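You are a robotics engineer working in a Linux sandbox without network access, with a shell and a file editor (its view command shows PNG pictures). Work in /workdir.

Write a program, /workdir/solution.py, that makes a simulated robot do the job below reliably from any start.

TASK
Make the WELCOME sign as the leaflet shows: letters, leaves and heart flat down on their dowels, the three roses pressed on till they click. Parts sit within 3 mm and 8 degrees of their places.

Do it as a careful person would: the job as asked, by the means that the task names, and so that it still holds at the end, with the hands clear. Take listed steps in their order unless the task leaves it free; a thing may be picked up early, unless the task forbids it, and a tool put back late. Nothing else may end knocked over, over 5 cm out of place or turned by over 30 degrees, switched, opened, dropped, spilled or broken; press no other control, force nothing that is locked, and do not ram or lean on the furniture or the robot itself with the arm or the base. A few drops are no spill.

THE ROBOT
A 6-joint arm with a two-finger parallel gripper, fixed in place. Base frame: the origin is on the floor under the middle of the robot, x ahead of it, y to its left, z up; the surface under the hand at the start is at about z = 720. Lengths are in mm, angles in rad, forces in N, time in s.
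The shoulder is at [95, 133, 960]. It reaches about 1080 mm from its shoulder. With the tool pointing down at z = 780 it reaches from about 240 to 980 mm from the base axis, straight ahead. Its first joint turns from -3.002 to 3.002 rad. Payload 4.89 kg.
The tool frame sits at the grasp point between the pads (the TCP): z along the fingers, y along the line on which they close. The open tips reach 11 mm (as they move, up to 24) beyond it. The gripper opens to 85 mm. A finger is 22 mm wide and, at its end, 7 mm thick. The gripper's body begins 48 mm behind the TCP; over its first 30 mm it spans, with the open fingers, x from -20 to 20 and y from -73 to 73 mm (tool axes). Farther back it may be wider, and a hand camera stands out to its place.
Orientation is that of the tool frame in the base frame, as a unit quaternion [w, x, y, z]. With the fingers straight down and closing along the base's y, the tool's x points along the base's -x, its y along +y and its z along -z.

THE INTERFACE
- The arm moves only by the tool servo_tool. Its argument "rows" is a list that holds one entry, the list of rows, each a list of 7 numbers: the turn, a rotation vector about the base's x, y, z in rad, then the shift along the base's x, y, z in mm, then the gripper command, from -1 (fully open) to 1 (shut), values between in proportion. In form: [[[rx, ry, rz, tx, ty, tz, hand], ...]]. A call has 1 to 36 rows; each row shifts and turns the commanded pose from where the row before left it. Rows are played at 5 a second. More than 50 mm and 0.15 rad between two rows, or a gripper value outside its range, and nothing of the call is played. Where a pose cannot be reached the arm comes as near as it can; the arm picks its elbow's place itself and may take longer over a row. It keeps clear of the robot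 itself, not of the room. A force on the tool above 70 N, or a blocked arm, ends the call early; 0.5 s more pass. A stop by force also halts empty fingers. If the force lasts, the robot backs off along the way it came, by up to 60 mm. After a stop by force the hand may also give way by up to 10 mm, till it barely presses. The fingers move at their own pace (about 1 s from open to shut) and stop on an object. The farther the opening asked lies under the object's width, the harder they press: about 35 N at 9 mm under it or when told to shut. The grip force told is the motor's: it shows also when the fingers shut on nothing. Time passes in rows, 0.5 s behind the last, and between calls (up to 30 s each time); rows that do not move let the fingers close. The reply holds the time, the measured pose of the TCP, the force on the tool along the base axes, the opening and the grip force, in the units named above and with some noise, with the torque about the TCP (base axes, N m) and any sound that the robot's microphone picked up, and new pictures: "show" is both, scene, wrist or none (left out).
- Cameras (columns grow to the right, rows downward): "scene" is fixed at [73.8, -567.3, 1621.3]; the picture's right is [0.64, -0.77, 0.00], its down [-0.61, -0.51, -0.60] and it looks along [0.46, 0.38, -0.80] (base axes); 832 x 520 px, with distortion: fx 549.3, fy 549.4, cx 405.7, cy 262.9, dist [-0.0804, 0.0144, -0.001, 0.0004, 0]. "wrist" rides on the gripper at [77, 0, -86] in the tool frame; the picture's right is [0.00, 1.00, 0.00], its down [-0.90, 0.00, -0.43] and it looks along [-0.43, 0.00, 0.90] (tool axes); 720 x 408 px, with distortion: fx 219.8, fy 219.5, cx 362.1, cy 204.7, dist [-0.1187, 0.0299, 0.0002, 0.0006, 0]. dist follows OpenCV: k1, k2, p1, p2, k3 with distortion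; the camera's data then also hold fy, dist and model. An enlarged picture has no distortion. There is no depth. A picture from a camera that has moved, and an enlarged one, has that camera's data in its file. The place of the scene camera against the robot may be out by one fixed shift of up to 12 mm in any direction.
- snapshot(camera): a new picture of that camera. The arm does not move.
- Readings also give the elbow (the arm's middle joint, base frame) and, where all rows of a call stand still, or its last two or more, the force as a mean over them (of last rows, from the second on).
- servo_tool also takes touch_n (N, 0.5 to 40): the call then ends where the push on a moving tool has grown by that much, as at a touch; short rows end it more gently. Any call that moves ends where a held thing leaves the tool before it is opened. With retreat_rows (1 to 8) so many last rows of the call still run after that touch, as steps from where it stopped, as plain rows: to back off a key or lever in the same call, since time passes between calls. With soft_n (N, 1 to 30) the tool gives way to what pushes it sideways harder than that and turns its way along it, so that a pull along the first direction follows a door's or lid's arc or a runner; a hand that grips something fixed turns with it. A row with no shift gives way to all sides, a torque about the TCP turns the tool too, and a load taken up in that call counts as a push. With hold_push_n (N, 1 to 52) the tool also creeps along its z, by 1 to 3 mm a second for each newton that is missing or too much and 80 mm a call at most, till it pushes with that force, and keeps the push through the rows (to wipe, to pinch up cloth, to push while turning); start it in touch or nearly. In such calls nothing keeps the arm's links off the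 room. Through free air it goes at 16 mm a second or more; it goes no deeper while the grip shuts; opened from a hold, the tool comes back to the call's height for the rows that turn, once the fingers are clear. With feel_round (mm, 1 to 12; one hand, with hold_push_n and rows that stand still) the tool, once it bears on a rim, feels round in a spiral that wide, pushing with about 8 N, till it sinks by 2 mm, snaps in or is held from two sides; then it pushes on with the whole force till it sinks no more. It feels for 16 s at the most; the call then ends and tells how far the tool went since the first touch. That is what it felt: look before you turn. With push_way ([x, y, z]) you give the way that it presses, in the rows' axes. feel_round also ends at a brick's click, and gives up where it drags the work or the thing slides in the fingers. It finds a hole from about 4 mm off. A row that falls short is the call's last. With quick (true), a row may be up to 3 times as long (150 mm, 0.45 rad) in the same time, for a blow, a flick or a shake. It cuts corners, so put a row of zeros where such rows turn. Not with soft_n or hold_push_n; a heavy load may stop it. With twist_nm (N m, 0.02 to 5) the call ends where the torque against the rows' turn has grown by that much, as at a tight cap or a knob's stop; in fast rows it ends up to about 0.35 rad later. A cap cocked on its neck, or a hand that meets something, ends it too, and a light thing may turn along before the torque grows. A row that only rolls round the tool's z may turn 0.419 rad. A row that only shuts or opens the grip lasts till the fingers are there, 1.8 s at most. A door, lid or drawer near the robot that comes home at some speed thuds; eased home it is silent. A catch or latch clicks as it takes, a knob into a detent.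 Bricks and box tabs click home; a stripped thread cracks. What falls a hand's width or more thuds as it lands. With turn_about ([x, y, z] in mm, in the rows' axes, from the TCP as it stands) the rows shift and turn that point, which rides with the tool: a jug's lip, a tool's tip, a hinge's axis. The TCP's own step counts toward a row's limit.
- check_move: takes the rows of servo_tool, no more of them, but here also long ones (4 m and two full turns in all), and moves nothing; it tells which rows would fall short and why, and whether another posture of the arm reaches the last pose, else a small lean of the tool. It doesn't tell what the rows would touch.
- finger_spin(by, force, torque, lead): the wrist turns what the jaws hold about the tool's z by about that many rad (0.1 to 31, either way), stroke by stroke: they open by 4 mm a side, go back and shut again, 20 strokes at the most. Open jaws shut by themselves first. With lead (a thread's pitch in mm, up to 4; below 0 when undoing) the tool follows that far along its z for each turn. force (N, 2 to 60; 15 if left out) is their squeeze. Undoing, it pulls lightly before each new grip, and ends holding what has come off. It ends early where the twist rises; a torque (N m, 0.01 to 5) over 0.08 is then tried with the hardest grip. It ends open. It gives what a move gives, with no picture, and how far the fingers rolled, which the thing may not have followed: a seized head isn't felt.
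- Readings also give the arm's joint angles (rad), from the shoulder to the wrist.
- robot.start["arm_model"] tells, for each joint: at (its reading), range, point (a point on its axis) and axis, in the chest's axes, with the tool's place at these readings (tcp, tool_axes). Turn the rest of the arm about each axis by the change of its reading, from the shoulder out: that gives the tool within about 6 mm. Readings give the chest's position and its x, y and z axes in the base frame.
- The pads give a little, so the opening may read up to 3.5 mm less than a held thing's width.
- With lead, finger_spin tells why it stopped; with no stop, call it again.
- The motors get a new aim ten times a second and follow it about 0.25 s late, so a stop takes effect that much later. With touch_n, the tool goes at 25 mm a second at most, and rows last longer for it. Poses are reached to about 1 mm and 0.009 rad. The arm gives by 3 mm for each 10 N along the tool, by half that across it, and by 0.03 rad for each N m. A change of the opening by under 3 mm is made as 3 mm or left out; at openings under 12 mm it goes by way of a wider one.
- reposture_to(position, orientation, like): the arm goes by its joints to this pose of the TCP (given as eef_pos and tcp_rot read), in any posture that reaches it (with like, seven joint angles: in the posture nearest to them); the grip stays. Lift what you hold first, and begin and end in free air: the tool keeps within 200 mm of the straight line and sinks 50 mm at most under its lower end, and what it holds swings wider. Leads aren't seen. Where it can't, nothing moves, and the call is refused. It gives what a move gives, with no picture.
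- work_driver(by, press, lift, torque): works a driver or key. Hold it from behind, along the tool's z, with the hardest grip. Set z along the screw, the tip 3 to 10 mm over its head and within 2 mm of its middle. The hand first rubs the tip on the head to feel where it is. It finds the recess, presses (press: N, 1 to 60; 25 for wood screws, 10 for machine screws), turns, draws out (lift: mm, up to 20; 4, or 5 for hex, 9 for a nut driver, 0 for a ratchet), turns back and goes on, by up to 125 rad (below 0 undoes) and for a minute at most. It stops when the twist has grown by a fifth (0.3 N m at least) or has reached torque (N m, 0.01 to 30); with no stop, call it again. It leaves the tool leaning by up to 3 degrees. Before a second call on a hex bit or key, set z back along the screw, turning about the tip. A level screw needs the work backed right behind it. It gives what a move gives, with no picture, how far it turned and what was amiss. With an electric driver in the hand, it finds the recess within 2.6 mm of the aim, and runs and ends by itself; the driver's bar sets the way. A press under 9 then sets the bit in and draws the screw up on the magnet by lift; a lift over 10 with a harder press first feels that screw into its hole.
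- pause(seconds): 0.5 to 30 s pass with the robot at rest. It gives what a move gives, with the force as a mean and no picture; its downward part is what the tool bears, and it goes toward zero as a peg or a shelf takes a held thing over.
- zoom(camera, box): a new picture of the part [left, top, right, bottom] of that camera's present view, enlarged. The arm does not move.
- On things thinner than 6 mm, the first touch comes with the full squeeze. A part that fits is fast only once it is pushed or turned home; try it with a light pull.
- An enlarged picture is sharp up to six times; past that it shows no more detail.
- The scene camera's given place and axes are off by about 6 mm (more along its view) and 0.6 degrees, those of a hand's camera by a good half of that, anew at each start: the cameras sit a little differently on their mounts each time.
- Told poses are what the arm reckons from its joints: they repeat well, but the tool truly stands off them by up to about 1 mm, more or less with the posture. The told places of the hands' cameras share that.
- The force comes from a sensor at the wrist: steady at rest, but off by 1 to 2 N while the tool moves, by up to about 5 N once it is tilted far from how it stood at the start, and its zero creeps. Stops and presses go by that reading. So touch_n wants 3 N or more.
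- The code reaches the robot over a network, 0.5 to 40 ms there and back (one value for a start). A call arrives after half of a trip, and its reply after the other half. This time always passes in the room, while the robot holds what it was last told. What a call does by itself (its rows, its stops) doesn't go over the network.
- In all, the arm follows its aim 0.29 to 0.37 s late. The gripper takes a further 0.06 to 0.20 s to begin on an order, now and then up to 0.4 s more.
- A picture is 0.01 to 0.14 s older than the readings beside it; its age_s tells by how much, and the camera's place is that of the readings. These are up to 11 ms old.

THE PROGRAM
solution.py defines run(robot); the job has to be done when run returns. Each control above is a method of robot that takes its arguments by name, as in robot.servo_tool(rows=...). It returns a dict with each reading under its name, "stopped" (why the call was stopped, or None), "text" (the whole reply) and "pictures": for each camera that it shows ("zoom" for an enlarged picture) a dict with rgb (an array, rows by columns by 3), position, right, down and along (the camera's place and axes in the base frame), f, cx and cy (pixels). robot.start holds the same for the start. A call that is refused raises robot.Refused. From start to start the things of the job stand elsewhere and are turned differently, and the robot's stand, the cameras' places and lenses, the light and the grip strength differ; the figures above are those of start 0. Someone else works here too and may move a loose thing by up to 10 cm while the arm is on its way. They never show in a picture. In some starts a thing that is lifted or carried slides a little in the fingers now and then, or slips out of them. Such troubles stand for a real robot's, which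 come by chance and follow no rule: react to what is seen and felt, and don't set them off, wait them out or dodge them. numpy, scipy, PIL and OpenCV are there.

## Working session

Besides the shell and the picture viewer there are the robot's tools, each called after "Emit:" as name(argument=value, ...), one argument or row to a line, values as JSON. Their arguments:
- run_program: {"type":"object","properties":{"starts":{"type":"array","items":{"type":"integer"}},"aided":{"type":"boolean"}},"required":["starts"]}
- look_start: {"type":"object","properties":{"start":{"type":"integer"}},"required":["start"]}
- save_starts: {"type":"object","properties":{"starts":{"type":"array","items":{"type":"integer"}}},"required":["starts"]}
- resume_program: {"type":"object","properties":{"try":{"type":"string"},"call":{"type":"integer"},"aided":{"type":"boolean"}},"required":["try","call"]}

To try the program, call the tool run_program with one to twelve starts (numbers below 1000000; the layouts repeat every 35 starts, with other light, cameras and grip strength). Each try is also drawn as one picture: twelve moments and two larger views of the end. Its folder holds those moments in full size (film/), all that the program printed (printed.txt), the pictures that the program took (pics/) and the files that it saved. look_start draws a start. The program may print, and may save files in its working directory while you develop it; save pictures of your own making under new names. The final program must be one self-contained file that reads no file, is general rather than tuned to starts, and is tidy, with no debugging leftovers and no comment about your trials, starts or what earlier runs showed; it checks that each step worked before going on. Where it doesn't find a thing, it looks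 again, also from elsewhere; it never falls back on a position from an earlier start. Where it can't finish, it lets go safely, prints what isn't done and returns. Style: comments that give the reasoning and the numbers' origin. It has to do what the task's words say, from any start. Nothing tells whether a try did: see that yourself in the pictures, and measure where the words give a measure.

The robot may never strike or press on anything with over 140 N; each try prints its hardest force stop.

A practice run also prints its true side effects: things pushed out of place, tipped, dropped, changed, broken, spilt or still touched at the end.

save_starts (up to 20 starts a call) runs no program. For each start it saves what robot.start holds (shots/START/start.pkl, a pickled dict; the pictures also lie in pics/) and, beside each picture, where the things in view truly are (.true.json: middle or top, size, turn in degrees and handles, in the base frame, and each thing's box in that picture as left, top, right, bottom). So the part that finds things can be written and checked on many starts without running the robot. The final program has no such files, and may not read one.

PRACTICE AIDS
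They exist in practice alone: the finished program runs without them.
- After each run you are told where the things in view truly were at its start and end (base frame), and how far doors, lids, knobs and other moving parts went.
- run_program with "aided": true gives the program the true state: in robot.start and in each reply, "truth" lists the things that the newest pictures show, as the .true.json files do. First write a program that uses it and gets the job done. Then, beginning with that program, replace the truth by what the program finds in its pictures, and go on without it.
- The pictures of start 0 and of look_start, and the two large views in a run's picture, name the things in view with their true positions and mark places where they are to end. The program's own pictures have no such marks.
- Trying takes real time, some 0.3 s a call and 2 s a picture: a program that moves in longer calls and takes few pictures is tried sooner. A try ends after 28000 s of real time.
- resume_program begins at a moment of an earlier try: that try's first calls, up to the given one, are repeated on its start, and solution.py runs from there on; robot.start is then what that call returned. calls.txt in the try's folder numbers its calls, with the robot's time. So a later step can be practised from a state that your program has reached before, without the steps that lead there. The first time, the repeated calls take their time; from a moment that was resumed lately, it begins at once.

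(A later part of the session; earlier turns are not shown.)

```bash
cd /workdir/dev && cat p4_arm.py p5_scene.py
```

```text
# ------------------------------------------------------------------ the arm

DOWN = np.diag([-1.0, 1.0, -1.0])       # fingers straight down, closing along the base's y
FULL_OPENING = 85.0
GIVE = 0.4      # mm that the arm yields for each newton of a push; measured on the board


class Trouble(Exception):
    """A step went wrong; whoever catches it decides what to try next."""


class Unreachable(Trouble):
    """No pose was found for it; the arm has not moved."""


class Missing(Trouble):
    """A part is nowhere on the table; trying again would not help."""


def hand_pose(position, yaw, lean=(0, 0)):
    return pose(position, turn([*lean, 0]) @ turn(yaw * UP) @ DOWN)


def lean_and_yaw(tool):
    axis = np.cross(-UP, tool[:3, 2])
    lean = unit(axis) * np.arctan2(np.linalg.norm(axis), -tool[2, 2])
    return lean[:2], yaw_of(turn(-lean) @ tool[:3, :3] @ DOWN)


def told_camera(picture):
    u, _, vt = np.linalg.svd(np.stack([picture[axis] for axis in ('right', 'down', 'along')], 1))
    return pose(picture['position'], u @ vt)


class Arm:
    """Moves, grips and takes pictures.  The link lengths are those of start['arm_model']."""

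    def __init__(self, robot):
        self.robot, self.asked, self.clicks = robot, FULL_OPENING, 0
        self.note(robot.start)
        self.shoulder = np.add(robot.start['chest position'], robot.start['arm_model']['point'][0])
        self.lens = robot.start['pictures']['wrist']
        self.told_mount = inverse(self.tool) @ told_camera(self.lens)
        self.mount = self.told_mount

    def call(self, control, **arguments):
        try:
            return getattr(self.robot, control)(**arguments)
        except self.robot.Refused as refusal:
            raise Trouble(f'{control} was refused: {refusal}') from refusal

    def note(self, reply):
        self.reply, self.opening = reply, reply['gripper_width']
        self.tool = pose(reply['eef_pos'], Rotation.from_quat(np.roll(reply['tcp_rot'], -1)).as_matrix())
        self.force = np.array(reply.get('mean force', reply['wrist_force']), float)
        self.listen(reply)

    def listen(self, reply):
        """Counts the roses that are fast: one snaps as it clicks home, and pops if it comes off again."""
        for sound in re.findall('snap|click|pop', str(reply.get('heard', ''))):
            self.clicks += -1 if sound == 'pop' else 1

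    def posture(self, tool):
        """The first joint's angle, the wrist's roll, and the middles of the wrist's three housings."""
        wrist = tool[:3, 3] - 242 * tool[:3, 2]
        x, y = (wrist - self.shoulder)[:2]
        swing = np.arctan2(y, x) - np.arcsin(min(1, 127 / np.hypot(x, y)))
        side = np.array([-np.sin(swing), np.cos(swing), 0])
        knuckle = wrist - 100 * unit(np.cross(tool[:3, 2], side))
        roll = (lean_and_yaw(tool)[1] - swing + np.pi) % (2 * np.pi) - np.pi
        return swing, roll, np.array([wrist, knuckle, knuckle - 127 * side])

    def reaches(self, tool, spare=0.0):
        """Arm and forearm make 816 mm and the wrist rolls 3.05 rad; both are used a little short of that."""
        _, roll, housings = self.posture(tool)
        return 260 < np.linalg.norm(housings[2] - self.shoulder) < 802 - spare and abs(roll) < 2.9 - spare / 150

    def between(self, first, last, step=45.0):
        """Poses on the way; the yaw goes the way round that the wrist allows."""
        ends = []
        for tool in (first, last):
            swing, roll, _ = self.posture(tool)
            ends.append(np.r_[tool[:3, 3], swing + roll, lean_and_yaw(tool)[0]])
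        change = ends[1] - ends[0]
        count = int(max(np.linalg.norm(change[:3]), 330 * np.linalg.norm(change[3:])) / step) + 1
        return [hand_pose(v[:3], v[3], v[4:]) for v in np.linspace(*ends, count + 1)[1:]]

    def play(self, rows, **options):
        """Plays rows of a turn and a shift; gives the reason if they were stopped."""
        hand = 1 - 2 * self.asked / FULL_OPENING
        rows = [[float(v) for v in (*row, hand)] for row in rows]
        for first in range(0, len(rows), 36):
            self.note(self.call('servo_tool', rows=[rows[first:first + 36]], **options))
            if self.reply['stopped']:
                return self.reply['stopped']
        return None

    def rows(self, targets, step=45.0, rest=3):
        rows, at = [], self.tool
        for target in targets:
            for tool in self.between(at, target, step):
                rows.append([*turn_vector(tool[:3, :3] @ at[:3, :3].T), *(tool[:3, 3] - at[:3, 3])])
                at = tool
            rows.append(np.zeros(6))        # the arm lags by more than a row and would cut the corner
        return rows[:-1] + [np.zeros(6)] * rest

    def move(self, *targets, step=45.0):
        """Through free air; after three still rows the arm is at rest for a picture."""
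        stopped = self.play(self.rows(targets, step))
        if stopped:
            raise Trouble(stopped)

    def feel(self, target, touch, step, via=None):
        """Creeps towards a pose; tells whether it touched something before."""
        stopped = self.play(self.rows([target] if via is None else [via, target], step, 2), touch_n=touch)
        if stopped and 'as much as was asked' not in stopped:
            raise Trouble(stopped)
        return bool(stopped)

    def set_opening(self, opening):
        self.asked = float(np.clip(opening, 0, FULL_OPENING))
        self.play([np.zeros(6)] * 3)

    def look(self, point=None, zoom=1.0):
        """A picture of the hand camera, enlarged about a point."""
        lens = self.lens
        size = np.array(lens['rgb'].shape[1::-1])
        middle = size / 2
        if point is not None:
            local = apply(inverse(self.tool @ self.mount), point)
            ray = local[:2] / max(local[2], 1.0)
            k1, k2 = lens['dist'][:2]
            square = min(ray @ ray, 3.0)
            middle = ray * (1 + k1 * square + k2 * square ** 2) * lens['f'] + [lens['cx'], lens['cy']]
        half = size / 2 / zoom
        middle = np.clip(middle, half, size - half)
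        box = [int(round(v)) for v in (*(middle - half), *(middle + half))]
        reply = self.call('zoom', camera='wrist', box=box)
        self.listen(reply)
        return self.view(reply['pictures']['zoom'])

    def view(self, picture):
        # The picture's axes tell the tool's turn more finely than the three decimals of the reading.
        tool = pose(self.tool[:3, 3], told_camera(picture)[:3, :3] @ self.told_mount[:3, :3].T)
        return View(picture, tool @ self.mount, tool, self.opening)


# ----------------------------------------------------- the table from above

class Chart:
    """A level grid about a point: rows run along x, columns along y."""

    def __init__(self, centre, half, cell):
        self.cell, self.corner = cell, np.asarray(centre[:2]) - half
        self.shape = tuple(np.int32(2 * np.array(half) / cell) + 1)
        self.xy = self.corner + cell * np.stack(np.indices(self.shape), -1)

    def pixels(self, points):
        return ((points[..., :2] - self.corner) / self.cell)[..., ::-1]

    def inside(self, outline):
        mask = np.zeros(self.shape, np.uint8)
        return cv2.fillPoly(mask, [np.int32(self.pixels(outline) * 16)], 1, shift=4) > 0

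    def photo(self, view, z, measure, plain=...):
        """A colour measure on a level plane, less its median over the plain cells; NaN where unseen."""
        pixels = view.project(at_height(self.xy, z))
        values = np.where(view.shows(pixels), measure(view.colours(pixels)), np.nan)
        return values - (np.nanmedian(values[plain]) if np.isfinite(values[plain]).any() else np.nan)

    def signs(self, views, z, measure, full, plain=...):
        """From -1 where the measure is plain to 1 where it is `full` above that; 0 where unseen."""
        photos = np.array([2 * (self.photo(view, z, measure, plain) / full).clip(0, 1) - 1 for view in views])
        return np.nansum(photos, 0) / np.maximum(1, np.isfinite(photos).sum(0))

    def match(self, signs, pattern, radius, yaws):
        """Where a pattern (a function of x and y, giving 1, -1 or 0) fits best: score, x, y and yaw."""
        count = int(radius / self.cell)
        x, y = self.cell * (np.indices((2 * count + 1,) * 2) - count)
        found = []
        for yaw in yaws:
            kernel = pattern(x * np.cos(yaw) + y * np.sin(yaw), y * np.cos(yaw) - x * np.sin(yaw))
            kernel = (kernel > 0) / (kernel > 0).sum() - (kernel < 0) / (kernel < 0).sum()
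            score = cv2.filter2D(np.float32(signs), -1, kernel / 2, borderType=cv2.BORDER_CONSTANT)
            best = np.unravel_index(score.argmax(), score.shape)
            found.append((score[best], *self.xy[best], yaw))
        return max(found)


# How far a guessed pose may be out, in its own axes: three shifts and three turns.
ON_A_LEVEL = [10, 10, 0.01, 1e-4, 1e-4, 0.1]
LYING = [5, 5, 0.1, 0.003, 0.003, 0.2]
TIPPED = [5, 5, 0.4, 0.03, 0.03, 0.2]
IN_HAND = [2, 2, 1, 0.05, 0.05, 0.1]
SEATED = [1, 1, 0.3, 0.02, 0.02, 0.1]
# Ratings of a fit: the right shape in plain view gets 1.3 to 1.45, a like one (L for E) or a half hidden one about 1.1.
SURE, LIKELY = 1.25, 0.9


def board_pattern(x, y):
    r = np.hypot(x, y)
    return np.where((r < BOARD_RADIUS) & (abs(y) > BAND), 1, -1) * (r < BOARD_RADIUS + 24)


def mat_pattern(x, y):
    beyond = np.maximum(abs(x) - MAT_HALF[0], abs(y) - MAT_HALF[1])
    return np.where(beyond < 0, 1, -1) * (abs(beyond) < 24)


def leaflet_pattern(x, y):
    """The white margin along the leaflet's foot, against the table before and beside it."""
    paper = (x > 0) & (abs(y) < LEAFLET[1])
    return np.where(paper, 1, -1) * ((abs(x) < 13) & (abs(y) < LEAFLET[1] + 40))


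def hand_points(opening):
    """Points on the hand's underside and flanks, in the tool frame."""
    half, tip = opening / 2, tip_reach(opening)
    finger = np.vstack([grid(np.linspace(-11, 11, 7), half + np.array([0, 3.5, 7]), [tip]),
                        grid([-11, 0, 11], [half, half + 8], [tip - 8, tip - 16]),
                        grid([-14, 0, 14], [half + 12, half + 22], [tip - 27]),
                        grid([-20, 0, 20], [half + 27], [tip - 37])])
    body = grid([-20, 20], np.linspace(-73, 73, 9), [-48, -78])
    camera_and_brackets = grid([-75, -40, 55, 85, 115], [-40, 0, 40], [-75, -135])
    return np.vstack([finger, finger * [1, -1, 1], body, camera_and_brackets, at_height(circle(50, 8), -180)])


HOUSING = np.vstack([at_height(circle(62, 8), -25), -62 * UP])     # the underside of a wrist joint


class Part:
    """A loose part, where it was last seen, and the holds that were tried on it."""

    def __init__(self, shape, placed, tried=()):
        self.shape, self.pose, self.tried = shape, placed, list(tried)
        self.share = 0 #DEV

    @property
    def middle(self):
        return apply(self.pose, UP * self.shape.height / 2)

    def is_near(self, other):
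        """Too near to be two parts."""
        return np.linalg.norm(self.middle - other.middle) < 11


class Scene:
    """What is known of the table, and how high things stand on it."""

    def __init__(self, board):
        self.board, self.table = board, board[2, 3] - BOARD_THICKNESS
        self.chart = Chart(board[:3, 3], [560, 820], 2.0)
        self.mats, self.leaflet, self.table_colour, self.loose, self.done = [], None, np.ones(3), [], set()
        self.strange = np.zeros(self.chart.shape, bool)
        self.rebuild()

    def place(self, step):
        return self.board @ PLACES[step][1]

    def follow(self, board):
        """Takes over a new place of the board; it slides at a few newtons."""
        self.board = flat_pose(*board[:2, 3], self.board[2, 3], yaw_of(board))
        self.loose = [part for part in self.loose if all(apart(part.pose, self.place(step)) > 10 for step in self.done)]
        self.rebuild()

    def on_board(self, part):
        return apart(part.pose, self.board) < BOARD_RADIUS

    def seats(self, step, placed):
        """Whether a part in this pose is down on that step's dowels; beside or upon them it is 9 mm out or more."""
        shape, off = PLACES[step][0], inverse(self.place(step)) @ placed
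        holes = apply(off, at_height(shape.holes, 0))
        miss = min(abs(holes - at_height(shape.holes, 0) @ turn(angle * UP).T).max() for angle in shape.turns)
        return miss < 4 and tilt_of(off) < 0.1

    def height_at(self, heights, points):
        return sample(heights, self.chart.pixels(points).clip(0, np.array(self.chart.shape[::-1]) - 1),
                      cv2.INTER_NEAREST)

    def behind_leaflet(self, view, points):
        if self.leaflet is None:
            return np.zeros(points.shape[:-1], bool)
        eye, points = (apply(inverse(self.leaflet), p) for p in (view.camera[:3, 3], points))
        depth, half, top = LEAFLET
        way = (eye @ [-top, 0, depth]) / ((eye - points) @ [-top, 0, depth])
        hit = eye + way[..., None] * (points - eye)
        return (way > 0) & (way < 1) & (abs(hit[..., 1]) < half + 8) & (hit[..., 2] < top + 8)

    def read_table(self, views):
        """Finds the mats, the leaflet and whatever else stands about, in wide pictures."""
        chart = Chart(self.board[:3, 3], [560, 820], 4.0)
        offset = chart.xy - self.board[:2, 3]
        beyond = np.linalg.norm(offset, axis=-1) - BOARD_RADIUS
        known, plain = beyond < 8, abs(beyond - 35) < 25
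        # The least wooden half of a ring round the board is bare table, and sets the colours.
        warmest = np.fmax.reduce([chart.photo(view, self.table, warmth, plain) for view in views])
        plain &= warmest < np.nanmedian(warmest[plain])
        signs = chart.signs(views, self.table, lambda rgb: np.log(rgb[..., 2] + 8), 0.25, plain)
        signs[known | (offset[..., 0] < 0)] = -1                # the leaflet faces the robot across the board
        score, x, y, yaw = chart.match(signs, leaflet_pattern, 260, np.radians(np.arange(-40, 41, 2)))
        self.leaflet = flat_pose(x, y, self.table, yaw) if score > 0.3 else None
        level, self.mats = self.table + MAT_THICKNESS, []
        ring = views[0].project(at_height(chart.xy[plain], self.table))
        self.table_colour = np.median(views[0].colours(ring[views[0].shows(ring)]), 0)
        signs = chart.signs(views, level, warmth, 0.2, plain)
        for _ in range(2):
            score, x, y, yaw = chart.match(np.where(known, -1, signs), mat_pattern, 215, np.radians(np.arange(0, 180, 4)))
            if score > 0.4:
                self.mats.append(fit_face(views, mat_edges, flat_pose(x, y, level, yaw), ON_A_LEVEL, (10, 5, 3))[0])
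                known |= chart.inside(apply(self.mats[-1], at_height(MAT * 1.1, 0)))
        # A tall thing hides its own footprint from everywhere.  So what is strongly coloured in all
        # pictures, larger than a part, and neither board nor mat, is kept clear of.
        coloured = np.zeros(chart.shape, bool)
        for view in views:
            tint = abs(chart.photo(view, self.table, warmth, plain) + 0.12)     # floors and shadows are bluish
            tint[self.behind_leaflet(view, at_height(chart.xy, self.table))] = np.nan
            known |= tint < 0.28
            coloured |= tint > 0.28
        coloured &= ~known
        strange = ndimage.binary_propagation(ndimage.binary_opening(coloured, np.ones((15, 15))), mask=coloured)
        self.strange = cv2.resize(np.uint8(strange), self.chart.shape[::-1], interpolation=cv2.INTER_NEAREST) > 0
        self.rebuild()

    def rebuild(self):
        """The ground that parts can lie on, and the tall things with a tight and a roomy margin."""
        chart = self.chart
        self.ground = np.full(chart.shape, self.table, np.float32)
        for mat in self.mats:
            self.ground[chart.inside(apply(mat, at_height(MAT, 0)))] = mat[2, 3]
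        self.ground[chart.inside(apply(self.board, at_height(circle(BOARD_RADIUS, 60), 0)))] = self.board[2, 3]
        tall = np.float32(self.table + 600 * self.strange)
        if self.leaflet is not None:
            x, y, _ = np.moveaxis(apply(inverse(self.leaflet), at_height(chart.xy, 0)), -1, 0)
            depth, half, top = LEAFLET
            under = (x > 0) & (x < depth + 40) & (abs(y) < half)
            tall = np.maximum(tall, np.float32(self.table + under * np.minimum(x * top / depth + 5, top)))
        self.tall = [widened(tall, margin / chart.cell) for margin in (12, 36)]

    def stamp(self, heights, shape, placed):
        rows, columns = np.nonzero(draw(shape, placed, self.chart.pixels, self.chart.shape[::-1]))
        top = apply(placed, shape.corners)[:, 2].max()
        if tilt_of(placed) < 0.8 and isinstance(shape, Flat):
            face = apply(placed, UP * shape.height)
            top = np.minimum(top, face[2] - (self.chart.xy[rows, columns] - face[:2]) @ placed[:2, 2] / placed[2, 2])
        heights[rows, columns] = np.maximum(heights[rows, columns], top)

    def support(self, filling=None):
        """The ground with the finished parts on it, and the dowels but for those of the step at hand."""
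        heights = self.ground.copy()
        for step, (shape, _) in enumerate(PLACES):
            if step in self.done:
                self.stamp(heights, shape, self.place(step))
            for hole in shape.holes if step != filling else ():
                dowel = self.chart.inside(apply(self.place(step), at_height(hole + circle(DOWEL_RADIUS, 8), 0)))
                heights[dowel] = np.maximum(heights[dowel], self.board[2, 3] + DOWEL_HEIGHT)
        return heights

    def relief(self, without=None, filling=None):
        """The same with all loose parts but one."""
        heights = self.support(filling)
        for part in self.loose:
            if part is not without:
                self.stamp(heights, part.shape, part.pose)
        return heights

    def obstacles(self, without=None, filling=None, margins=(2, 6)):
        """Height maps with a tight and with a roomy margin."""
        heights = self.relief(without, filling)
        return [np.maximum(widened(heights, margin / self.chart.cell), tall) for margin, tall in zip(margins, self.tall)]

    def resting_poses(self, view, heights, shape, guess, any_way):
        """The ways that a part seen there can lie: on what is known to be under it, or else tipped any way."""
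        rim = apply(guess, at_height(np.vstack([along(outline, 3)[0] for outline in shape.outlines]), 0))
        rim[:, 2] = self.height_at(heights, rim)
        middle = apply(guess, UP * shape.height / 2)
        if any_way:
            normals = unit(at_height(circle(0.33, 7), 1))
            planes = [np.r_[normal, -(at_height(rim[:, :2], rim[:, 2].min()) @ normal).max()] for normal in normals]
        else:
            hull = ConvexHull(np.vstack([rim, rim - 5 * UP])).equations
            hull = hull[hull[:, 2] > 0.7]
            # The part rests on the facet under its middle; 7 mm allow for the error in where that is.
            spots = middle[:2] + np.vstack([[0, 0], circle(7, 6)])
            planes = [np.r_[UP, -np.median(rim[:, 2])]]
            planes += [hull[(-(hull[:, :2] @ spot + hull[:, 3]) / hull[:, 2]).argmin()] for spot in spots]
        poses = []
        for plane in planes:
            normal, ray = plane[:3], middle - view.camera[:3, 3]
            centre = middle + ray * (shape.height / 2 - plane[3] - normal @ middle) / (normal @ ray)
            axis = np.cross(guess[:3, 2], normal)
            placed = pose(centre - normal * shape.height / 2,
                          turn(unit(axis) * np.arcsin(np.linalg.norm(axis))) @ guess[:3, :3])
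            if all(normal @ other[:3, 2] < 0.99 or abs(placed[2, 3] - other[2, 3]) > 3 for other in poses):
                poses.append(placed)
        return poses

    def identify(self, view, present, point, shapes):
        """The part that best explains a patch of colour, or None."""
        guesses = sorted((guess for shape in shapes for guess in outline_matches(view, present, point, shape)),
                         key=lambda guess: -guess[0])
        guesses = [guess for guess in guesses if guess[0] > max(0.2, 0.7 * guesses[0][0])]
        heights, best, part = self.relief(), LIKELY, None
        for any_way, enough, count in ((False, SURE, 14), (True, SURE - 0.1, 3)):
            for _, shape, guess in guesses[:count]:
                if best > enough:
                    break
                for start in self.resting_poses(view, heights, shape, guess, any_way):
                    placed, merit = judge(view, present, shape, start)
                    merit -= 0.02 * tipped(start) + 0.05 * any_way
                    if merit > best:
                        best, part = merit, Part(shape, placed)
                        part.share = part.merit = merit #DEV
        return part if part and in_full_view(view, part.shape, part.pose) else None

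    def patches(self, view, present):
        """Points at half a part's height under the part-sized patches of a colour, the strongest first."""
        level = self.table + 15
        middle = view.on_level(view.size / 2, level)
        chart = Chart(middle, [1.1 * np.linalg.norm(middle - view.camera[:3, 3])] * 2, 3.0)
        points = at_height(chart.xy, level)
        pixels = view.project(points)
        free = view.shows(pixels) & (self.height_at(self.tall[0], points) < level + 20)
        above = sample(present, pixels) * (free & ~self.behind_leaflet(view, points))   # it pictures the same parts
        blobs = ndimage.gaussian_filter(above, 3) - ndimage.gaussian_filter(above, 8)
        peaks = np.argwhere((blobs == ndimage.maximum_filter(blobs, 7)) & (blobs > 0.1))
        return [view.on_level(pixels[peak], self.height_at(self.ground, points[peak][None])[0] + 8)
                for peak in sorted(map(tuple, peaks), key=lambda peak: -blobs[peak])]

    def notice(self, view, afresh=None):
        """Brings the list of loose parts up to date with this picture; one of them may be identified afresh."""
        for colours in (('black',), ('green',), ('red', 'pink')):
            present, doubtful = presence(colours[0], view, self.table_colour), []
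            for part in list(self.loose):
                if part.shape.colour in colours and in_full_view(view, part.shape, part.pose):
                    placed, merit = judge(view, present, part.shape, part.pose)
                    part.share = part.merit = merit #DEV
                    if merit < SURE or part is afresh or apart(placed, part.pose) > 4:
                        self.loose.remove(part)
                        doubtful += [part] if merit > LIKELY else []
                    part.pose = placed
            for point in self.patches(view, present):
                known = [Part(PLACES[step][0], self.place(step)) for step in self.done] + self.loose
                known = [part for part in known if part.shape.colour in colours]
                if not any(covers(view, part, point) for part in known):
                    part = self.identify(view, present, point - 8 * UP, [s for s in SHAPES if s.colour in colours])
                    if part and not any(part.is_near(other) for other in known):
                        part.tried = next((old.tried for old in doubtful if old.is_near(part)), [])
                        self.loose.append(part)
            self.loose += [old for old in doubtful if not any(old.is_near(part) for part in self.loose)]


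def tipped(placed):
    return tilt_of(placed) > 0.05


def refit(view, shape, placed):
    return fit_part([view], shape, placed, TIPPED if tipped(placed) else LYING, (6, 4, 2.5, 1.4, 0.8, 0.5))


def judge(view, present, shape, start):
    """Refines a pose, and rates it by its edges and by its patch of colour."""
    placed, share = refit(view, shape, start)
    return placed, (share > 0.55) * (share + 0.5 * outline_score(view, present, shape, placed))


def presence(colour, view, table_colour):
    """Per pixel, from 0 on table, wood and floor to about 1 on a part of this colour; pink counts as red."""
    rgb = view.rgb * np.float32(table_colour.mean() / table_colour)
    if colour == 'black':       # a long ramp, so that a letter still stands out of the arm's shadow
        light = np.log(rgb.max(-1) + 8)
        present = (np.median(light[view.hidden == 0]) - light - 0.2).clip(0, 1) * (2 - abs(blush(rgb)) / 0.15).clip(0, 1)
    elif colour == 'green':
        present = (np.log((rgb[..., 1] + 8) / (rgb[..., 0] + 8)) - 0.05) / 0.1
    else:
        present = (blush(rgb) - 0.17) / 0.15
    return np.float32(present.clip(0, 1) * (view.hidden == 0))


def in_full_view(view, shape, placed):
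    return view.shows(view.project(apply(placed, shape.points))).mean() > 0.97


def covers(view, part, point):
    """Whether the part hides this point in the picture, or all but does."""
    hull = cv2.convexHull(np.float32(view.project(apply(part.pose, part.shape.corners))))
    return cv2.pointPolygonTest(hull, tuple(map(float, view.project(point))), True) > -3 * view.pixels_per_mm(point)


def outline_window(view, present, point):
    """A square of 140 mm about a point at one pixel a millimetre, and the projection into it."""
    centre, scale = view.project(point), view.pixels_per_mm(point)
    window = sample(present, centre + scale * (np.stack(np.indices((141, 141))[::-1], -1) - 70))
    return window, lambda points: (view.project(points) - centre) / scale + 70


def fringe(mask):
    return cv2.dilate(mask, np.ones((9, 9), np.uint8)) - mask


def outline_score(view, present, shape, placed):
    """The correlation of the part's silhouette with the patch of its colour."""
    window, project = outline_window(view, present, placed[:3, 3])
    mask = draw(shape, placed, project, (141, 141))
    inside, outside = window[mask > 0], window[fringe(mask) > 0]
    contrast = inside.mean() - outside.mean()
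    return contrast / np.sqrt(contrast ** 2 + 2 * inside.var() + 2 * outside.var() + 0.01)


def outline_matches(view, present, point, shape):
    """The four best places and turns of a shape's silhouette within 22 mm of a point, with their scores."""
    window, project = outline_window(view, present, point)
    found = []
    for yaw in np.arange(0, 2 * np.pi / len(shape.turns) - 0.01, np.pi / 12):
        mask = draw(shape, flat_pose(*point, yaw), project, (141, 141))
        kernel = np.float32(mask / mask.sum() - fringe(mask) / fringe(mask).sum())
        _, score, _, where = cv2.minMaxLoc(cv2.matchTemplate(window, kernel[22:-22, 22:-22], cv2.TM_CCORR))
        shift = (np.array(where) - 22) * view.pixels_per_mm(point)
        found.append((score, shape, flat_pose(*view.on_level(view.project(point) + shift, point[2]), yaw)))
    peaks = [guess for k, guess in enumerate(found) if guess[0] >= max(found[k - 1][0], found[(k + 1) % len(found)][0])]
    return sorted(peaks, key=lambda guess: -guess[0])[:4]


def widened(heights, cells):
    return cv2.dilate(heights, cv2.getStructuringElement(cv2.MORPH_ELLIPSE, (2 * int(cells) + 1,) * 2))
```

```bash
cd /workdir/dev && cat p6_grip.py p7_job.py; sed -n 1,22p p3_board.py
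```

```text
# -------------------------------------------------------------------- grips

class Hold:
    """A way to take a part: where the tool stands in the part's frame, and what it costs in safety."""

    def __init__(self, shape, grip, side, pitch, roll, clear, slack):
        x, y, direction, self.width = grip
        self.opening, self.depth = self.width + slack, shape.height - clear - self.width * abs(roll)
        self.cost = 3 * abs(pitch) + 14 * abs(roll) + 0.6 * abs(clear - 2.5) + 0.3 * (9 - slack)
        if isinstance(shape, Flat):
            self.cost += 0.3 * shape.grips.index(grip) + 3 * (direction not in (ACROSS, UPRIGHT))
        self.taking, self.held = (self.tool_for((x, y, clear), direction + side, pitch, angle) for angle in (roll, 0))

    def tool_for(self, where, direction, pitch, roll):
        """The fingers' lowest corner comes at the height given; a pitched pad is used near that corner."""
        rotation = turn((direction - np.pi / 2) * UP) @ DOWN @ turn([0, pitch, 0]) @ turn([roll, 0, 0])
        inset = 11 * min(0.8, abs(pitch) / 0.8)
        anchor = [-inset * np.sign(rotation[2, 0]), 0, tip_reach(self.width)]
        rise = (11 - inset) * abs(np.sin(pitch)) + self.width / 2 * abs(np.sin(roll))
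        return pose(where + rise * UP - rotation @ anchor, rotation)


@functools.cache
def holds_for(shape):
    """All ways to take this shape with both pads at least 4.5 mm down its walls, the cheapest first."""
    pitches, rolls = np.arange(-7, 8) * 0.16, (0, 0.09, -0.09, 0.19, -0.19, 0.29, -0.29)
    holds = [Hold(shape, grip, side, pitch, roll, clear, slack)
             for grip, roll, clear in itertools.product(shape.grips, rolls, (0, 2.5, 4.5, 6.5))
             if clear + grip[3] * abs(roll) < shape.height - 4.5
             for side, pitch, slack in itertools.product((0, np.pi), pitches, (9, 5))]
    return sorted(holds, key=lambda hold: hold.cost)


# ------------------------------------------------------------------ the job

LINE_OF_SIGHT = unit(np.array([-0.14, 0, 1]))       # in the tool frame: passes the open fingers
HOVER = 45.0        # above a part or a place: clears a rose's 27 mm, and shows the spot between the fingers
REGRASP = 7.0       # the price of laying a part down and taking it again, on the scale of Hold.cost


class Job:
    def __init__(self, robot):
        self.arm, self.scene, self.wide = Arm(robot), None, []
        self.held, self.gripped = None, 0.0     # the part in the fingers (its pose in the tool frame), and their opening

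    # ---- getting about

    def crowding(self, tool, maps, points, gap):
        """How deep the hand would be in the tight and in the roomy map, were it `gap` lower."""
        housings = self.arm.posture(tool)[2]
        points = np.vstack([apply(tool, points), (housings[:, None] + HOUSING).reshape(-1, 3)])
        return [max(0.0, (self.scene.height_at(heights, points) - points[:, 2]).max() + gap) for heights in maps]

    def travel(self, goal, load=np.zeros((0, 3))):
        """Goes up, across and down by the lowest way that is free, wherever the parts may have been moved."""
        arm, start = self.arm, self.arm.tool
        maps = np.maximum(self.scene.obstacles(), self.scene.board[2, 3] + LARGE_ROSE.height)
        points = np.vstack([hand_points(arm.opening), load])
        hub = self.scene.board[:3, 3] - [90, 0, 0]
        lowest = min(start[2, 3], goal[2, 3])
        best = (np.inf, None)
        for detour, rise in itertools.product(range(3), (0, 12, 25, 45, 70, 110, 170, 250)):
            stops = [start, *([], [pose(hub, start[:3, :3])], [pose(hub, goal[:3, :3])])[detour], goal]
            stops = [moved(stop, UP * max(0, lowest + rise - stop[2, 3])) for stop in stops]
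            cost = rise + 120 * (detour > 0)
            if cost >= best[0]:
                continue
            way = [tool for a, b in zip(stops, stops[1:]) for tool in arm.between(a, b, 15)][:-1]
            tight, roomy = np.max([self.crowding(tool, maps, points, 10) for tool in way] + [(0, 0)], 0)
            cost += 40 * tight + 8 * min(roomy, 20) + 3000 * (not all(map(arm.reaches, way + stops[:1] + stops[-1:])))
            if cost < best[0]:
                best = cost, stops
        stops = [start] + best[1] + [goal]
        arm.move(*[b for a, b in zip(stops, stops[1:]) if not np.allclose(a, b)] or [goal])

    def sighting(self, point, distance, yaw, lean=(0, 0)):
        """The tool pose that has this point in clear view at this distance."""
        rotation = hand_pose(point, yaw, lean)[:3, :3]
        return pose(point - rotation @ (self.arm.mount[:3, 3] + distance * LINE_OF_SIGHT), rotation)

    def vantage(self, point, distance, yaw=None):
        """A free pose within reach to look at a point from, as upright and as near to this yaw as can be."""
        yaw = lean_and_yaw(self.arm.tool)[1] if yaw is None else yaw
        maps, points = self.scene.obstacles(), hand_points(FULL_OPENING)
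        leans = np.vstack([[0, 0], circle(0.17, 8), circle(0.34, 8), circle(0.5, 8), circle(0.65, 8)])
        options = sorted((np.linalg.norm(lean) + 0.12 * abs(swing), swing, *lean)
                         for lean in leans for swing in np.radians(np.arange(-180, 180, 30)))
        for _, swing, *lean in options:
            tool = self.sighting(point, distance, yaw + swing, lean)
            if self.arm.reaches(tool, 12) and not any(self.crowding(tool, maps, points, 20)):
                return tool
        raise Unreachable('there is no free place to look from')

    # ---- getting to know the table

    def match_board(self, centre, level, yaws):
        """Looks for the round board with its stripe in a wide picture; None if it is not there."""
        view, chart = self.arm.look(), Chart(centre, [400, 500], 5.0)
        score, x, y, yaw = chart.match(chart.signs([view], level, warmth, 0.35), board_pattern, 215, yaws)
        if score < 0.5:
            return None
        return fit_face([view], board_edges, flat_pose(x, y, level, yaw), [15, 15, 8, 0.01, 0.01, 0.1], (15, 8, 4))[0]

    def spot_board(self):
        """Looks from high above the near half of the table, then from either side."""
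        arm, level = self.arm, 720 + BOARD_THICKNESS        # the task tells the table's height roughly
        arm.set_opening(FULL_OPENING)
        arm.move(moved(arm.tool, UP * max(0, 1040 - arm.tool[2, 3])))
        for x, y in ((560, -80), (480, -330), (480, 170)):
            arm.move(hand_pose((x, y, 1040), 0, (0, -0.15)))
            board = self.match_board((x + 100, y), level, np.radians(np.arange(0, 180, 5)))
            if board is not None:
                return board
        raise Trouble('the board is nowhere to be seen')

    def calibrate(self):
        """Turned, leaning and shifted views of the board tell the camera's error apart from the board's place."""
        arm, rough, close, wide = self.arm, self.spot_board(), [], []
        for side, yaw, lean in ((0, 0, (0, -0.35)), (0, 1.4, (0, -0.1)), (0, 0, (0.35, -0.1)), (-130, 0, (0, -0.1)),
                                (130, 0, (0, -0.1)), (0, 0, (-0.35, -0.1)), (0, -1.6, (0, -0.1))):
            arm.move(self.sighting(rough[:3, 3] + [-30, side, 0], 290, yaw, lean))
            close.append(arm.look(rough[:3, 3] + [-30, 0, 0], 2))
            wide.append(arm.look())
        # The stripe leaves open which side is up; only the right choice meets the etched outlines.
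        fits = []
        for half_turn in (0, np.pi):
            for view in close:
                view.camera = view.tool @ arm.told_mount
            fits.append(fit_mount(close, rough @ flat_pose(0, 0, 0, half_turn), arm.told_mount))
        (_, _, other), (board, mount, share) = sorted(fits, key=lambda fit: fit[2])
        print('calibration', np.array([f[2] for f in fits]), board[:3, 3].round(2), np.degrees(yaw_of(board)), np.degrees(tilt_of(board)), (inverse(arm.told_mount) @ mount)[:3, 3].round(2)) #DEV
        if share < max(0.25, 1.3 * other):      # rim and stripe alone make up a fifth of the edges
            raise Trouble('the outlines on the board cannot be made out')
        for view in wide:
            view.camera = view.tool @ mount
        arm.mount, self.wide, self.scene = mount, wide, Scene(flat_pose(*board[:3, 3], yaw_of(board)))
        self.scene.read_table(wide)
        return True

# The leaflet's steps in their order: shape, and x, y and turn (degrees) on the board.
PLACES = [(shape, flat_pose(x, y, 0, np.radians(angle))) for shape, x, y, angle in [
    (W, -138.2, 0, 0), (E, -86, 0, 0), (L, -45.9, 0, 0), (C, -2.7, 0, 0),
    (O, 46.95, 0, 0), (M, 101, 0, 0), (E, 149.3, 0, 0),
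    (LEAF, -112, 88, 24.4), (LEAF, 112, 88, -24.4), (LEAF, -115, -83, -42.3), (LEAF, 115, -83, 42.3),
    (LEAF, -60, -112, -12.2), (LEAF, 60, -112, 12.2),
    (HEART, 0, -112.5, 0),
    (LARGE_ROSE, 0, 118, 17), (SMALL_ROSE, -58, 106, 17), (SMALL_ROSE, 58, 106, 17)]]
SHAPES = [W, E, L, C, O, M, LEAF, HEART, LARGE_ROSE, SMALL_ROSE]

BOARD_RADIUS, BOARD_THICKNESS, BAND = 184.9, 21.0, 46.3     # BAND: half the white stripe
DOWEL_HEIGHT, DOWEL_RADIUS, HOLE_RADIUS = 9.0, 2.5, 2.86
MAT_HALF, MAT_THICKNESS = np.array([140.0, 110.0]), 9.0     # the two trays that the parts lie about
LEAFLET = (158.0, 210.0, 262.0)     # its top corners, from the middle of its foot


# ----------------------------------------------------------------- pictures

class View:
    """An enlarged (so undistorted) picture, and where the camera and the tool stood."""
```

```bash
cd /workdir/dev && cat p8_work.py
```

```text
    def look_round(self, point, yaw=None, wide=False):
        """Notes the parts about a point."""
        point = at_height(point[:2], self.scene.table)
        self.travel(self.vantage(point, 330, yaw))
        if wide:
            self.wide.append(self.arm.look())
            self.scene.read_table(self.wide)
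        self.scene.notice(self.arm.look(point, 1.9))

    def survey(self):
        """One picture covers 300 x 550 mm; three on each side of the board take in the loose parts."""
        for offset in ((170, -370), (10, -370), (-150, -370), (-150, 350), (10, 350), (170, 350)):
            with contextlib.suppress(Unreachable):
                self.look_round(self.scene.board[:2, 3] + offset, 0, wide=offset[0] < 100)
        print('survey', len(self.scene.loose), [(p.shape.name[-4:], round(p.share, 2)) for p in self.scene.loose if p.share < 1.25], 'mats', len(self.scene.mats), 'leaflet', self.scene.leaflet is not None) #DEV
        return True

    def search(self, shape, near):
        """Goes over the whole table, from a point outwards, until a part of this shape turns up."""
        spots = self.scene.board[:2, 3] + grid([-150, 10, 170, 290], [-560, -300, 0, 300])
        spots = [near, near] + sorted(spots, key=lambda spot: np.linalg.norm(spot - near[:2]))
        for first, (k, spot) in itertools.product((0, 1), enumerate(spots)):
            if any(part.shape is shape for part in self.scene.loose):
                return
            with contextlib.suppress(Unreachable):
                self.look_round(spot, (-0.8, 1.6)[(first + k) % 2])
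        raise Missing(f'no {shape.name} is to be seen')

    def sight_board(self, point):
        """The board as seen from here, so with the same error of the arm as the part in the fingers."""
        arm, scene = self.arm, self.scene
        view = arm.look(point, 1.3)
        if self.held:
            view.hide(self.held.shape, view.tool @ self.held.pose)
        for step in scene.done:
            view.hide(PLACES[step][0], scene.place(step))
        edges = functools.partial(board_edges, covered=list(scene.done))
        board, shares = fit_face([view], edges, scene.board, [3, 3, 0.3, 0.002, 0.002, 0.02], (8, 4, 2.4, 1.2, 0.8))
        d = inverse(scene.board) @ board #DEV
        print('| board n%d' % view.n, np.round(shares, 2), d[:3, 3].round(1), np.degrees(turn_vector(d[:3, :3])).round(1)) #DEV
        DEV['notes'].append(('board', view.n, board, set(scene.done))) #DEV
        if min(shares[:2]) < 0.4:       # of the rim and of the stripe
            return None
        scene.follow(board)
        return board

    def refind_board(self):
        """Someone may have moved it."""
        scene = self.scene
        self.carry(self.vantage(scene.board[:3, 3], 380))
        board = self.match_board(scene.board[:2, 3], scene.board[2, 3], yaw_of(scene.board) + np.arange(-0.8, 0.8, 0.08))
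        if board is not None:
            scene.follow(board)
        if self.sight_board(scene.board[:3, 3]) is None:
            raise Trouble('the board cannot be made out')

    # ---- taking a part

    def risk(self, tool, out, maps, openings):
        """What speaks against working here, after coming in against the direction `out`."""
        if not (self.arm.reaches(tool) and self.arm.reaches(moved(tool, HOVER * out))):
            return np.inf
        points = np.vstack([hand_points(opening) for opening in openings])
        tight, roomy = np.max([self.crowding(moved(tool, back * out), maps, points, 0.8) for back in (0, 8, 20, HOVER)], 0)
        lean = np.linalg.norm(lean_and_yaw(tool)[0])
        return 8 * (tight > 0) + 2 * tight + min(1.5, 0.3 * roomy) + lean + 20 * max(0, lean - 0.65)

    def best_fit(self, step, held, width, maps):
        """Of the turns that suit the place, the one with the least risk: that risk, and the turn."""
        place = self.scene.place(step)
        return min((self.risk(place @ flat_pose(0, 0, 0, angle) @ held, UP, maps, (width, width + 7)), angle)
                   for angle in PLACES[step][0].turns)

    def plan(self, part, step):
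        """The safest hold and its cost; one that does not also suit the board costs a second grasp."""
        maps, placing_maps, best = self.scene.obstacles(part), self.scene.obstacles(part, step), (np.inf, None)
        for hold in holds_for(part.shape):
            if hold.cost >= best[0]:
                break
            tool = part.pose @ hold.taking
            cost = hold.cost + self.risk(tool, -tool[:3, 2], maps, (hold.width, hold.opening))
            cost += 3 * sum(np.allclose(hold.taking, other.taking, atol=0.3) for other in part.tried)
            if cost < best[0]:
                cost += min(REGRASP, self.best_fit(step, hold.held, hold.width, placing_maps)[0])
                if cost < best[0]:
                    best = cost, hold
        return best

    def hold_for(self, part, step):
        cost, hold = self.plan(part, step)
        DEV['plan'] = cost #DEV
        if hold is None:
            raise Unreachable(f'the {part.shape.name} lies out of reach')
        return hold

    def find(self, step):
        """The part that is best taken for this step, seen afresh from close by: it may have been moved."""
        scene, shape = self.scene, PLACES[step][0]
        near = self.arm.tool[:3, 3]
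        for _ in range(4):
            self.search(shape, near)
            part = min((part for part in scene.loose if part.shape is shape),
                       key=lambda part: (not scene.on_board(part), self.plan(part, step)[0] + len(part.tried)))
            near, hold = part.middle, self.plan(part, step)[1]
            self.travel(self.vantage(near, 210, hold and lean_and_yaw(part.pose @ hold.taking)[1]))
            scene.notice(self.arm.look(near, 2.2), part)
            for part in scene.loose:
                if part.shape is shape and np.linalg.norm(part.middle - near) < 15:
                    return part
            print('   not there any more:', shape.name, DEV['n'], near) #DEV
        raise Trouble(f'the {shape.name} keeps out of sight')

    def take(self, part, step):
        """Grips the part and lifts it."""
        arm, hold = self.arm, self.hold_for(part, step)
        part.tried.append(hold)
        tool = part.pose @ hold.taking
        out = -tool[:3, 2]
        self.travel(moved(tool, HOVER * out))
        arm.set_opening(hold.opening)
        # Seen with the hand turned as for the grasp, the arm's own error drops out.
        view = arm.look(part.middle, 3.5)
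        placed, share = refit(view, part.shape, part.pose)
        print('%-10s n%d at' % (part.shape.name, view.n), placed[:3, 3].round(), 'tilt %.0f plan %.1f hold %.1f lean %.0f w %.0f share %.2f/%.2f shift %.1f' % (np.degrees(tilt_of(placed)), DEV['plan'], hold.cost, np.degrees(np.linalg.norm(lean_and_yaw(tool)[0])), hold.width, part.share, share, apart(placed, part.pose)), end=' ') #DEV
        DEV['notes'].append(('take', view.n, part.shape.name, placed)) #DEV
        if share < 0.55 or apart(placed, part.pose) > 5:
            raise Trouble(f'the {part.shape.name} is no longer where it was')
        part.pose, tool = placed, placed @ hold.taking
        held = hold.held
        if arm.feel(tool, 6, 5, via=moved(tool, 22 * out)):
            # The rim of a mat may stop a finger and still leave wall enough.  The tips reach farther as they shut.
            arm.move(moved(arm.tool, out * (0.3 + tip_reach(hold.width) - tip_reach(hold.opening))))
            short = (arm.tool - tool)[:3, 3] @ placed[:3, :3]
            print('short', short, end=' ') #DEV
            if hold.depth - short[2] < 2.2:
                arm.move(moved(arm.tool, HOVER * out))
                raise Trouble('the fingers met something')
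            held = moved(held, short)
        arm.set_opening(hold.width - 10)        # 9 mm under the width gives the full squeeze
        print('grip %.1f f %.0f' % (arm.opening - hold.width, arm.reply['grasp_force']), arm.force) #DEV
        if abs(arm.opening - hold.width) > 5:
            arm.set_opening(max(hold.opening, arm.opening + 5))
            arm.move(moved(arm.tool, HOVER * out))
            raise Trouble('the fingers closed on something else')
        self.scene.loose.remove(part)
        self.held, self.gripped = Part(part.shape, inverse(held), part.tried), arm.opening
        free = moved(arm.tool, 10 * part.pose[:3, 2])       # off any dowel that it may have fallen on
        arm.move(free, moved(free, 30 * unit(out + UP)), step=15)

    def carry(self, goal):
        self.travel(goal, *([apply(self.held.pose, self.held.shape.points[::4])] if self.held else []))

    def measure_held(self):
        """Finds how the part sits in the fingers; it may have slid or turned there."""
        arm, part = self.arm, self.held
        view = arm.look(apply(arm.tool, part.middle), 3.2)
        middle, best = pose(part.middle), (0.0, None)
        slides = grid([0, -6, 6], [0], [0, -5, 5], [0, -0.2, 0.2], [0, -0.3, 0.3, -0.6, 0.6], [0])
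        for slide in sorted(slides, key=lambda slide: abs(slide) @ [1, 1, 1, 45, 20, 1]):
            guess = middle @ nudge(slide) @ inverse(middle) @ part.pose
            placed, share = fit_part([view], part.shape, view.tool @ guess, IN_HAND)
            if share > best[0]:
                best = share, inverse(view.tool) @ placed
            if best[0] > 0.78:
                break
        d = inverse(part.pose) @ best[1] if best[0] else np.eye(4) #DEV
        print('     held n%d share %.2f d' % (view.n, best[0]), d[:3, 3].round(1), np.degrees(turn_vector(d[:3, :3])).round(1), end=' ') #DEV
        DEV['notes'].append(('held', view.n, part.shape.name, best[1], part.pose)) #DEV
        if best[0] < 0.5:
            raise Trouble(f'the {part.shape.name} cannot be made out in the fingers')
        before, part.pose = part.middle, best[1]
        # One picture tells the distance to 1.5 mm only.  Short of a clear slide, the grasp knows it better.
        sunk = (before - part.middle) @ part.pose[:3, 2]
        if abs(sunk) < 2.3:
            self.correct_depth(0.7 * sunk)

    def correct_depth(self, rise):
        """Shifts the held part's pose along the line of sight, which leaves its picture the same."""
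        part = self.held
        ray = part.middle - self.arm.mount[:3, 3]
        part.pose = moved(part.pose, ray * rise / (ray @ part.pose[:3, 2]))

    def let_go(self):
        """Takes the push off first, or the arm would spring down as the fingers open."""
        arm = self.arm
        if arm.force[2] > 5:
            arm.move(moved(arm.tool, UP * arm.force[2] * GIVE))
        self.held = None
        arm.set_opening(arm.opening + 9)
        arm.move(moved(arm.tool, HOVER * UP), step=15)
        arm.set_opening(FULL_OPENING)

    def set_aside(self):
        """Lays the held part on a free spot, turned so that it is easy to take again."""
        arm, scene, part = self.arm, self.scene, self.held
        spots = [spot for mat in scene.mats
                 for spot in apply(mat, at_height(grid(np.arange(-100, 101, 20), np.arange(-70, 71, 20)), 0))]
        if not spots:       # then on the table, round the board
            spots = apply(scene.board, at_height(circle(BOARD_RADIUS + 70, 36), -BOARD_THICKNESS))
        maps, options = scene.obstacles(), []
        for spot in spots:
            room = min([np.linalg.norm(other.middle[:2] - spot[:2]) for other in scene.loose] + [90])
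            options.append((np.linalg.norm(spot[:2] - arm.tool[:2, 3]) / 40 + (90 - room) / 2.5, *spot))
        best = (np.inf, None)
        for cost, *spot in sorted(options):
            for yaw in yaw_of(scene.board) + np.arange(8) * np.pi / 4 if cost < best[0] else ():
                tool = flat_pose(*spot, yaw) @ inverse(part.pose)
                risk = cost + self.risk(tool, UP, maps, (arm.opening + 9,))
                if risk < best[0]:
                    best = risk, tool
        tool = best[1]
        if tool is None:
            raise Unreachable(f'there is no spot to lay the {part.shape.name} down')
        print('     set aside', tool[:3, 3].round(), best[0]) #DEV
        self.carry(moved(tool, HOVER * UP))
        arm.feel(moved(tool, -12 * UP), 4, 3)
        scene.loose.append(Part(part.shape, tool @ part.pose, part.tried))
        self.let_go()

    # ---- putting it on the board

    def stage(self, place):
        """The tool pose, near a place, that shows the held part against the bare strip beside the letters."""
        tool = self.scene.board @ moved(place, HOVER * UP) @ inverse(self.held.pose)
        eye, middle = (tool @ self.arm.mount)[:3, 3], apply(tool, self.held.middle)
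        behind = eye + (middle - eye) * (self.scene.board[2, 3] - eye[2]) / (middle - eye)[2]
        goal = moved(tool, apply(self.scene.board, [0.9 * place[0, 3], 66 if place[1, 3] > 10 else -66, 0]) - behind)
        return goal if self.arm.reaches(goal) else tool

    def lower(self, seat):
        """Lowers the held part until it touches; gives its height above the seat."""
        arm, tool = self.arm, seat @ inverse(self.held.pose)
        start = max(DOWEL_HEIGHT + 4, arm.tool[2, 3] - tool[2, 3] + 3)
        arm.move(moved(arm.tool, 3 * UP), moved(tool, start * UP), step=30)
        if not arm.feel(moved(tool, (DOWEL_HEIGHT + 4) * UP), 5, 5):
            arm.feel(moved(tool, -3.5 * UP), 5, 1.5)
            if arm.tool[2, 3] - tool[2, 3] > DOWEL_HEIGHT / 2:      # it may only be sticking on a tip's slope
                print('     first h %.1f' % (arm.tool[2, 3] - tool[2, 3])) #DEV
                arm.feel(moved(tool, -2 * UP), 12, 1.5)
        print('     lower n%d h %.1f' % (DEV['n'], arm.tool[2, 3] - tool[2, 3]), (arm.tool - tool)[:2, 3].round(2), arm.force, arm.reply['moment'], arm.clicks) #DEV
        return arm.tool[2, 3] - tool[2, 3]

    def insert(self, seat):
        """Gets the held part down over its dowels.  Their tips guide it from 1.3 mm off."""
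        arm, down = self.arm, DOWEL_HEIGHT / 2
        height = self.lower(seat)
        if abs(height - DOWEL_HEIGHT) < 4:
            # It stands on the tips, which tells how low it truly hangs, and so where it is.
            self.correct_depth(DOWEL_HEIGHT - height)
            height = self.lower(seat)
        if abs(height - DOWEL_HEIGHT) < 4:
            top = arm.tool[2, 3]
            arm.play([np.zeros(6)] * 10, hold_push_n=10, feel_round=3, push_way=[0, 0, -1])
            height += arm.tool[2, 3] - top
            print('     felt h %.1f' % height, arm.reply.get('the tool went since the first touch'), arm.force) #DEV
        return height < down

    def put_on(self, step):
        """Puts the held part on its dowels and lets go; tells whether the hold allowed that."""
        arm, scene, part = self.arm, self.scene, self.held
        for _ in range(4):
            risk, angle = self.best_fit(step, inverse(part.pose), arm.opening, scene.obstacles(None, step, (0, 4)))
            if risk > REGRASP:
                print('     risk', risk) #DEV
                return False
            place = PLACES[step][1] @ flat_pose(0, 0, 0, angle)
            self.carry(self.stage(place))
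            self.measure_held()
            if self.sight_board(scene.place(step)[:3, 3]) is None:
                self.refind_board()
                continue
            tool = scene.board @ place @ inverse(part.pose)
            if self.risk(tool, UP, scene.obstacles(None, step, (0, 4)), (arm.opening, arm.opening + 7)) > REGRASP:
                print('     risk after measuring') #DEV
                continue
            # A last look from just above the dowels leaves hardly any way to go blind.
            arm.move(moved(tool, HOVER * UP), step=30)
            arm.feel(moved(tool, 20 * UP), 5, 5)
            board = self.sight_board(scene.place(step)[:3, 3])
            if self.insert((scene.board if board is None else board) @ place):
                self.let_go()
                return True
            arm.move(moved(arm.tool, HOVER * UP), step=15)
        return False

    def sits(self, step, view):
        """Whether this picture shows the part at its place, flat on the board."""
        scene, shape, view = self.scene, PLACES[step][0], copy.copy(view)
        for other in scene.done - {step}:
            view.hide(PLACES[other][0], scene.place(other))
        turns = (0,) if isinstance(shape, Flat) else (0, 0.3, -0.3)      # a rose is free to turn on its dowel
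        placed, share = max((fit_part([view], shape, scene.place(step) @ flat_pose(0, 0, 0, angle), SEATED) for angle in turns),
                            key=lambda fit: fit[1])
        off = inverse(scene.place(step)) @ placed #DEV
        print('     sits %d n%d share %.2f' % (step, view.n, share), off[:3, 3].round(1), np.degrees(turn_vector(off[:3, :3])).round(1)) #DEV
        return share > 0.5 and scene.seats(step, placed)

    def press(self, step):
        """Presses on a rose's middle with the shut fingers, 4 N harder each time, until it clicks."""
        arm, scene = self.arm, self.scene
        top = apply(scene.place(step), UP * (PLACES[step][0].height + tip_reach(0)))
        maps, yaw = scene.obstacles(), lean_and_yaw(arm.tool)[1]
        tools = [hand_pose(top, yaw + swing) for swing in sorted(np.arange(-6, 6) * np.pi / 6, key=abs)]
        tool = min(tools, key=lambda tool: self.risk(moved(tool, 10 * UP), UP, maps, (0,)))
        self.travel(moved(tool, 35 * UP))
        arm.set_opening(0)
        clicks = arm.clicks
        arm.feel(moved(tool, -5 * UP), 4, 2.5)
        while arm.clicks <= clicks and arm.force[2] < 46 and arm.tool[2, 3] > tool[2, 3] - 5:
            print('       press h %.1f' % (arm.tool[2, 3] - tool[2, 3]), arm.force, arm.reply['moment']) #DEV
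            arm.move(moved(arm.tool, -4 * GIVE * UP))
        print('     pressed h %.1f' % (arm.tool[2, 3] - tool[2, 3]), arm.force, arm.clicks) #DEV
        arm.move(moved(arm.tool, UP * (HOVER + arm.force[2] * GIVE)), step=15)
        arm.set_opening(FULL_OPENING)

    def roses(self):
        return [step for step in sorted(self.scene.done, reverse=True) if isinstance(PLACES[step][0], Rose)]

    def fasten_roses(self):
        """Presses the roses on the board, the newest first, until each has given its click."""
        for step in self.roses():
            if self.arm.clicks < len(self.roses()):
                self.press(step)
        return self.arm.clicks >= len(self.roses())

    # ---- the whole job

    def recover(self):
        """After trouble: empty fingers, clear of everything, and a look for what may have fallen."""
        arm = self.arm
        for tries_left in (2, 1, 0):
            with contextlib.suppress(Trouble):
                arm.play([np.zeros(6)] * 5)
                spot, fallen = arm.tool[:3, 3], self.held and arm.opening < self.gripped - 4
                print('   recover at', spot, 'opening', arm.opening, self.gripped, 'fallen', bool(fallen)) #DEV
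                arm.move(moved(arm.tool, 30 * UP), step=15)
                if self.held and not fallen:
                    return self.set_aside() if tries_left else self.put_down()
                self.held = None
                arm.set_opening(FULL_OPENING)
                return self.look_round(spot) if fallen else None

    def put_down(self):
        """The last resort with a part in the fingers: straight down until it touches."""
        self.arm.feel(moved(self.arm.tool, UP * (self.scene.table - self.arm.tool[2, 3])), 4, 5)
        self.let_go()

    def persist(self, tries, action, *arguments):
        """Repeats an action until it tells of success, with a recovery after each trouble."""
        for _ in range(tries):
            try:
                if action(*arguments):
                    return True
            except Missing as trouble:
                print(f'Leaving this step for later: {trouble}.')
                break
            except Trouble as trouble:
                print(f'Trying again: {trouble}')
                self.recover()
        return False

    def attempt(self, step):
        """One go at a step; tells whether the part is then seen at its place."""
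        arm, scene = self.arm, self.scene
        part = self.find(step)
        if scene.seats(step, part.pose):
            scene.loose.remove(part)
            return True
        self.take(part, step)
        if not self.put_on(step):
            self.set_aside()
            return False
        if self.sits(step, arm.look(apply(scene.place(step), UP * part.shape.height / 2), 3.2)):
            return True
        self.refind_board()
        self.look_round(scene.place(step)[:3, 3])
        return False

    def inspect(self):
        """Looks the sign over from above, and takes back the steps that do not hold."""
        scene, unseen = self.scene, set(self.scene.done)
        self.refind_board()
        while unseen:
            step = min(unseen)
            point = scene.place(step)[:3, 3]
            self.travel(self.vantage(point, 240))
            self.sight_board(point)
            view = self.arm.look(point, 2)
            good = {k for k in unseen if in_full_view(view, PLACES[k][0], scene.place(k)) and self.sits(k, view)}
            if step not in good:
                scene.done.remove(step)
                scene.notice(view)
            unseen -= good | {step}
        return True

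    def work(self):
        """Goes through the leaflet's steps, and again for whatever the inspection finds wanting."""
        if not (self.persist(3, self.calibrate) and self.persist(2, self.survey)):
            return
        for _ in range(3):
            for step in range(len(PLACES)):
                if step not in DEV.get('steps', [step]): continue #DEV
                if step not in self.scene.done and self.persist(8, self.attempt, step):
                    self.scene.done.add(step)
                    self.persist(2, self.fasten_roses)
            self.persist(2, self.inspect)
            self.persist(1, self.fasten_roses)
            if not self.left_to_do():
                return
            if len(self.scene.done) >= len(DEV.get('steps', PLACES)): return #DEV

    def left_to_do(self):
        done = self.scene.done if self.scene else set()
        left = [f'the {shape.name} of step {step + 1} is not on its dowels'
                for step, (shape, _) in enumerate(PLACES) if step not in done]
        if done and self.arm.clicks < len(self.roses()):
            left.append('a rose has not clicked')
        return left


def run(robot):
    job = Job(robot)
    DEV['job'] = job #DEV
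    try:
        job.work()
    except Exception as error:      # whatever it was, the hand must end empty and clear
        print(f'Giving up: {error!r}')
        print(_tb.format_exc()) #DEV
        job.recover()
    left = job.left_to_do()
    print(f'Not done: {"; ".join(left)}.' if left else 'The sign is made.')
```

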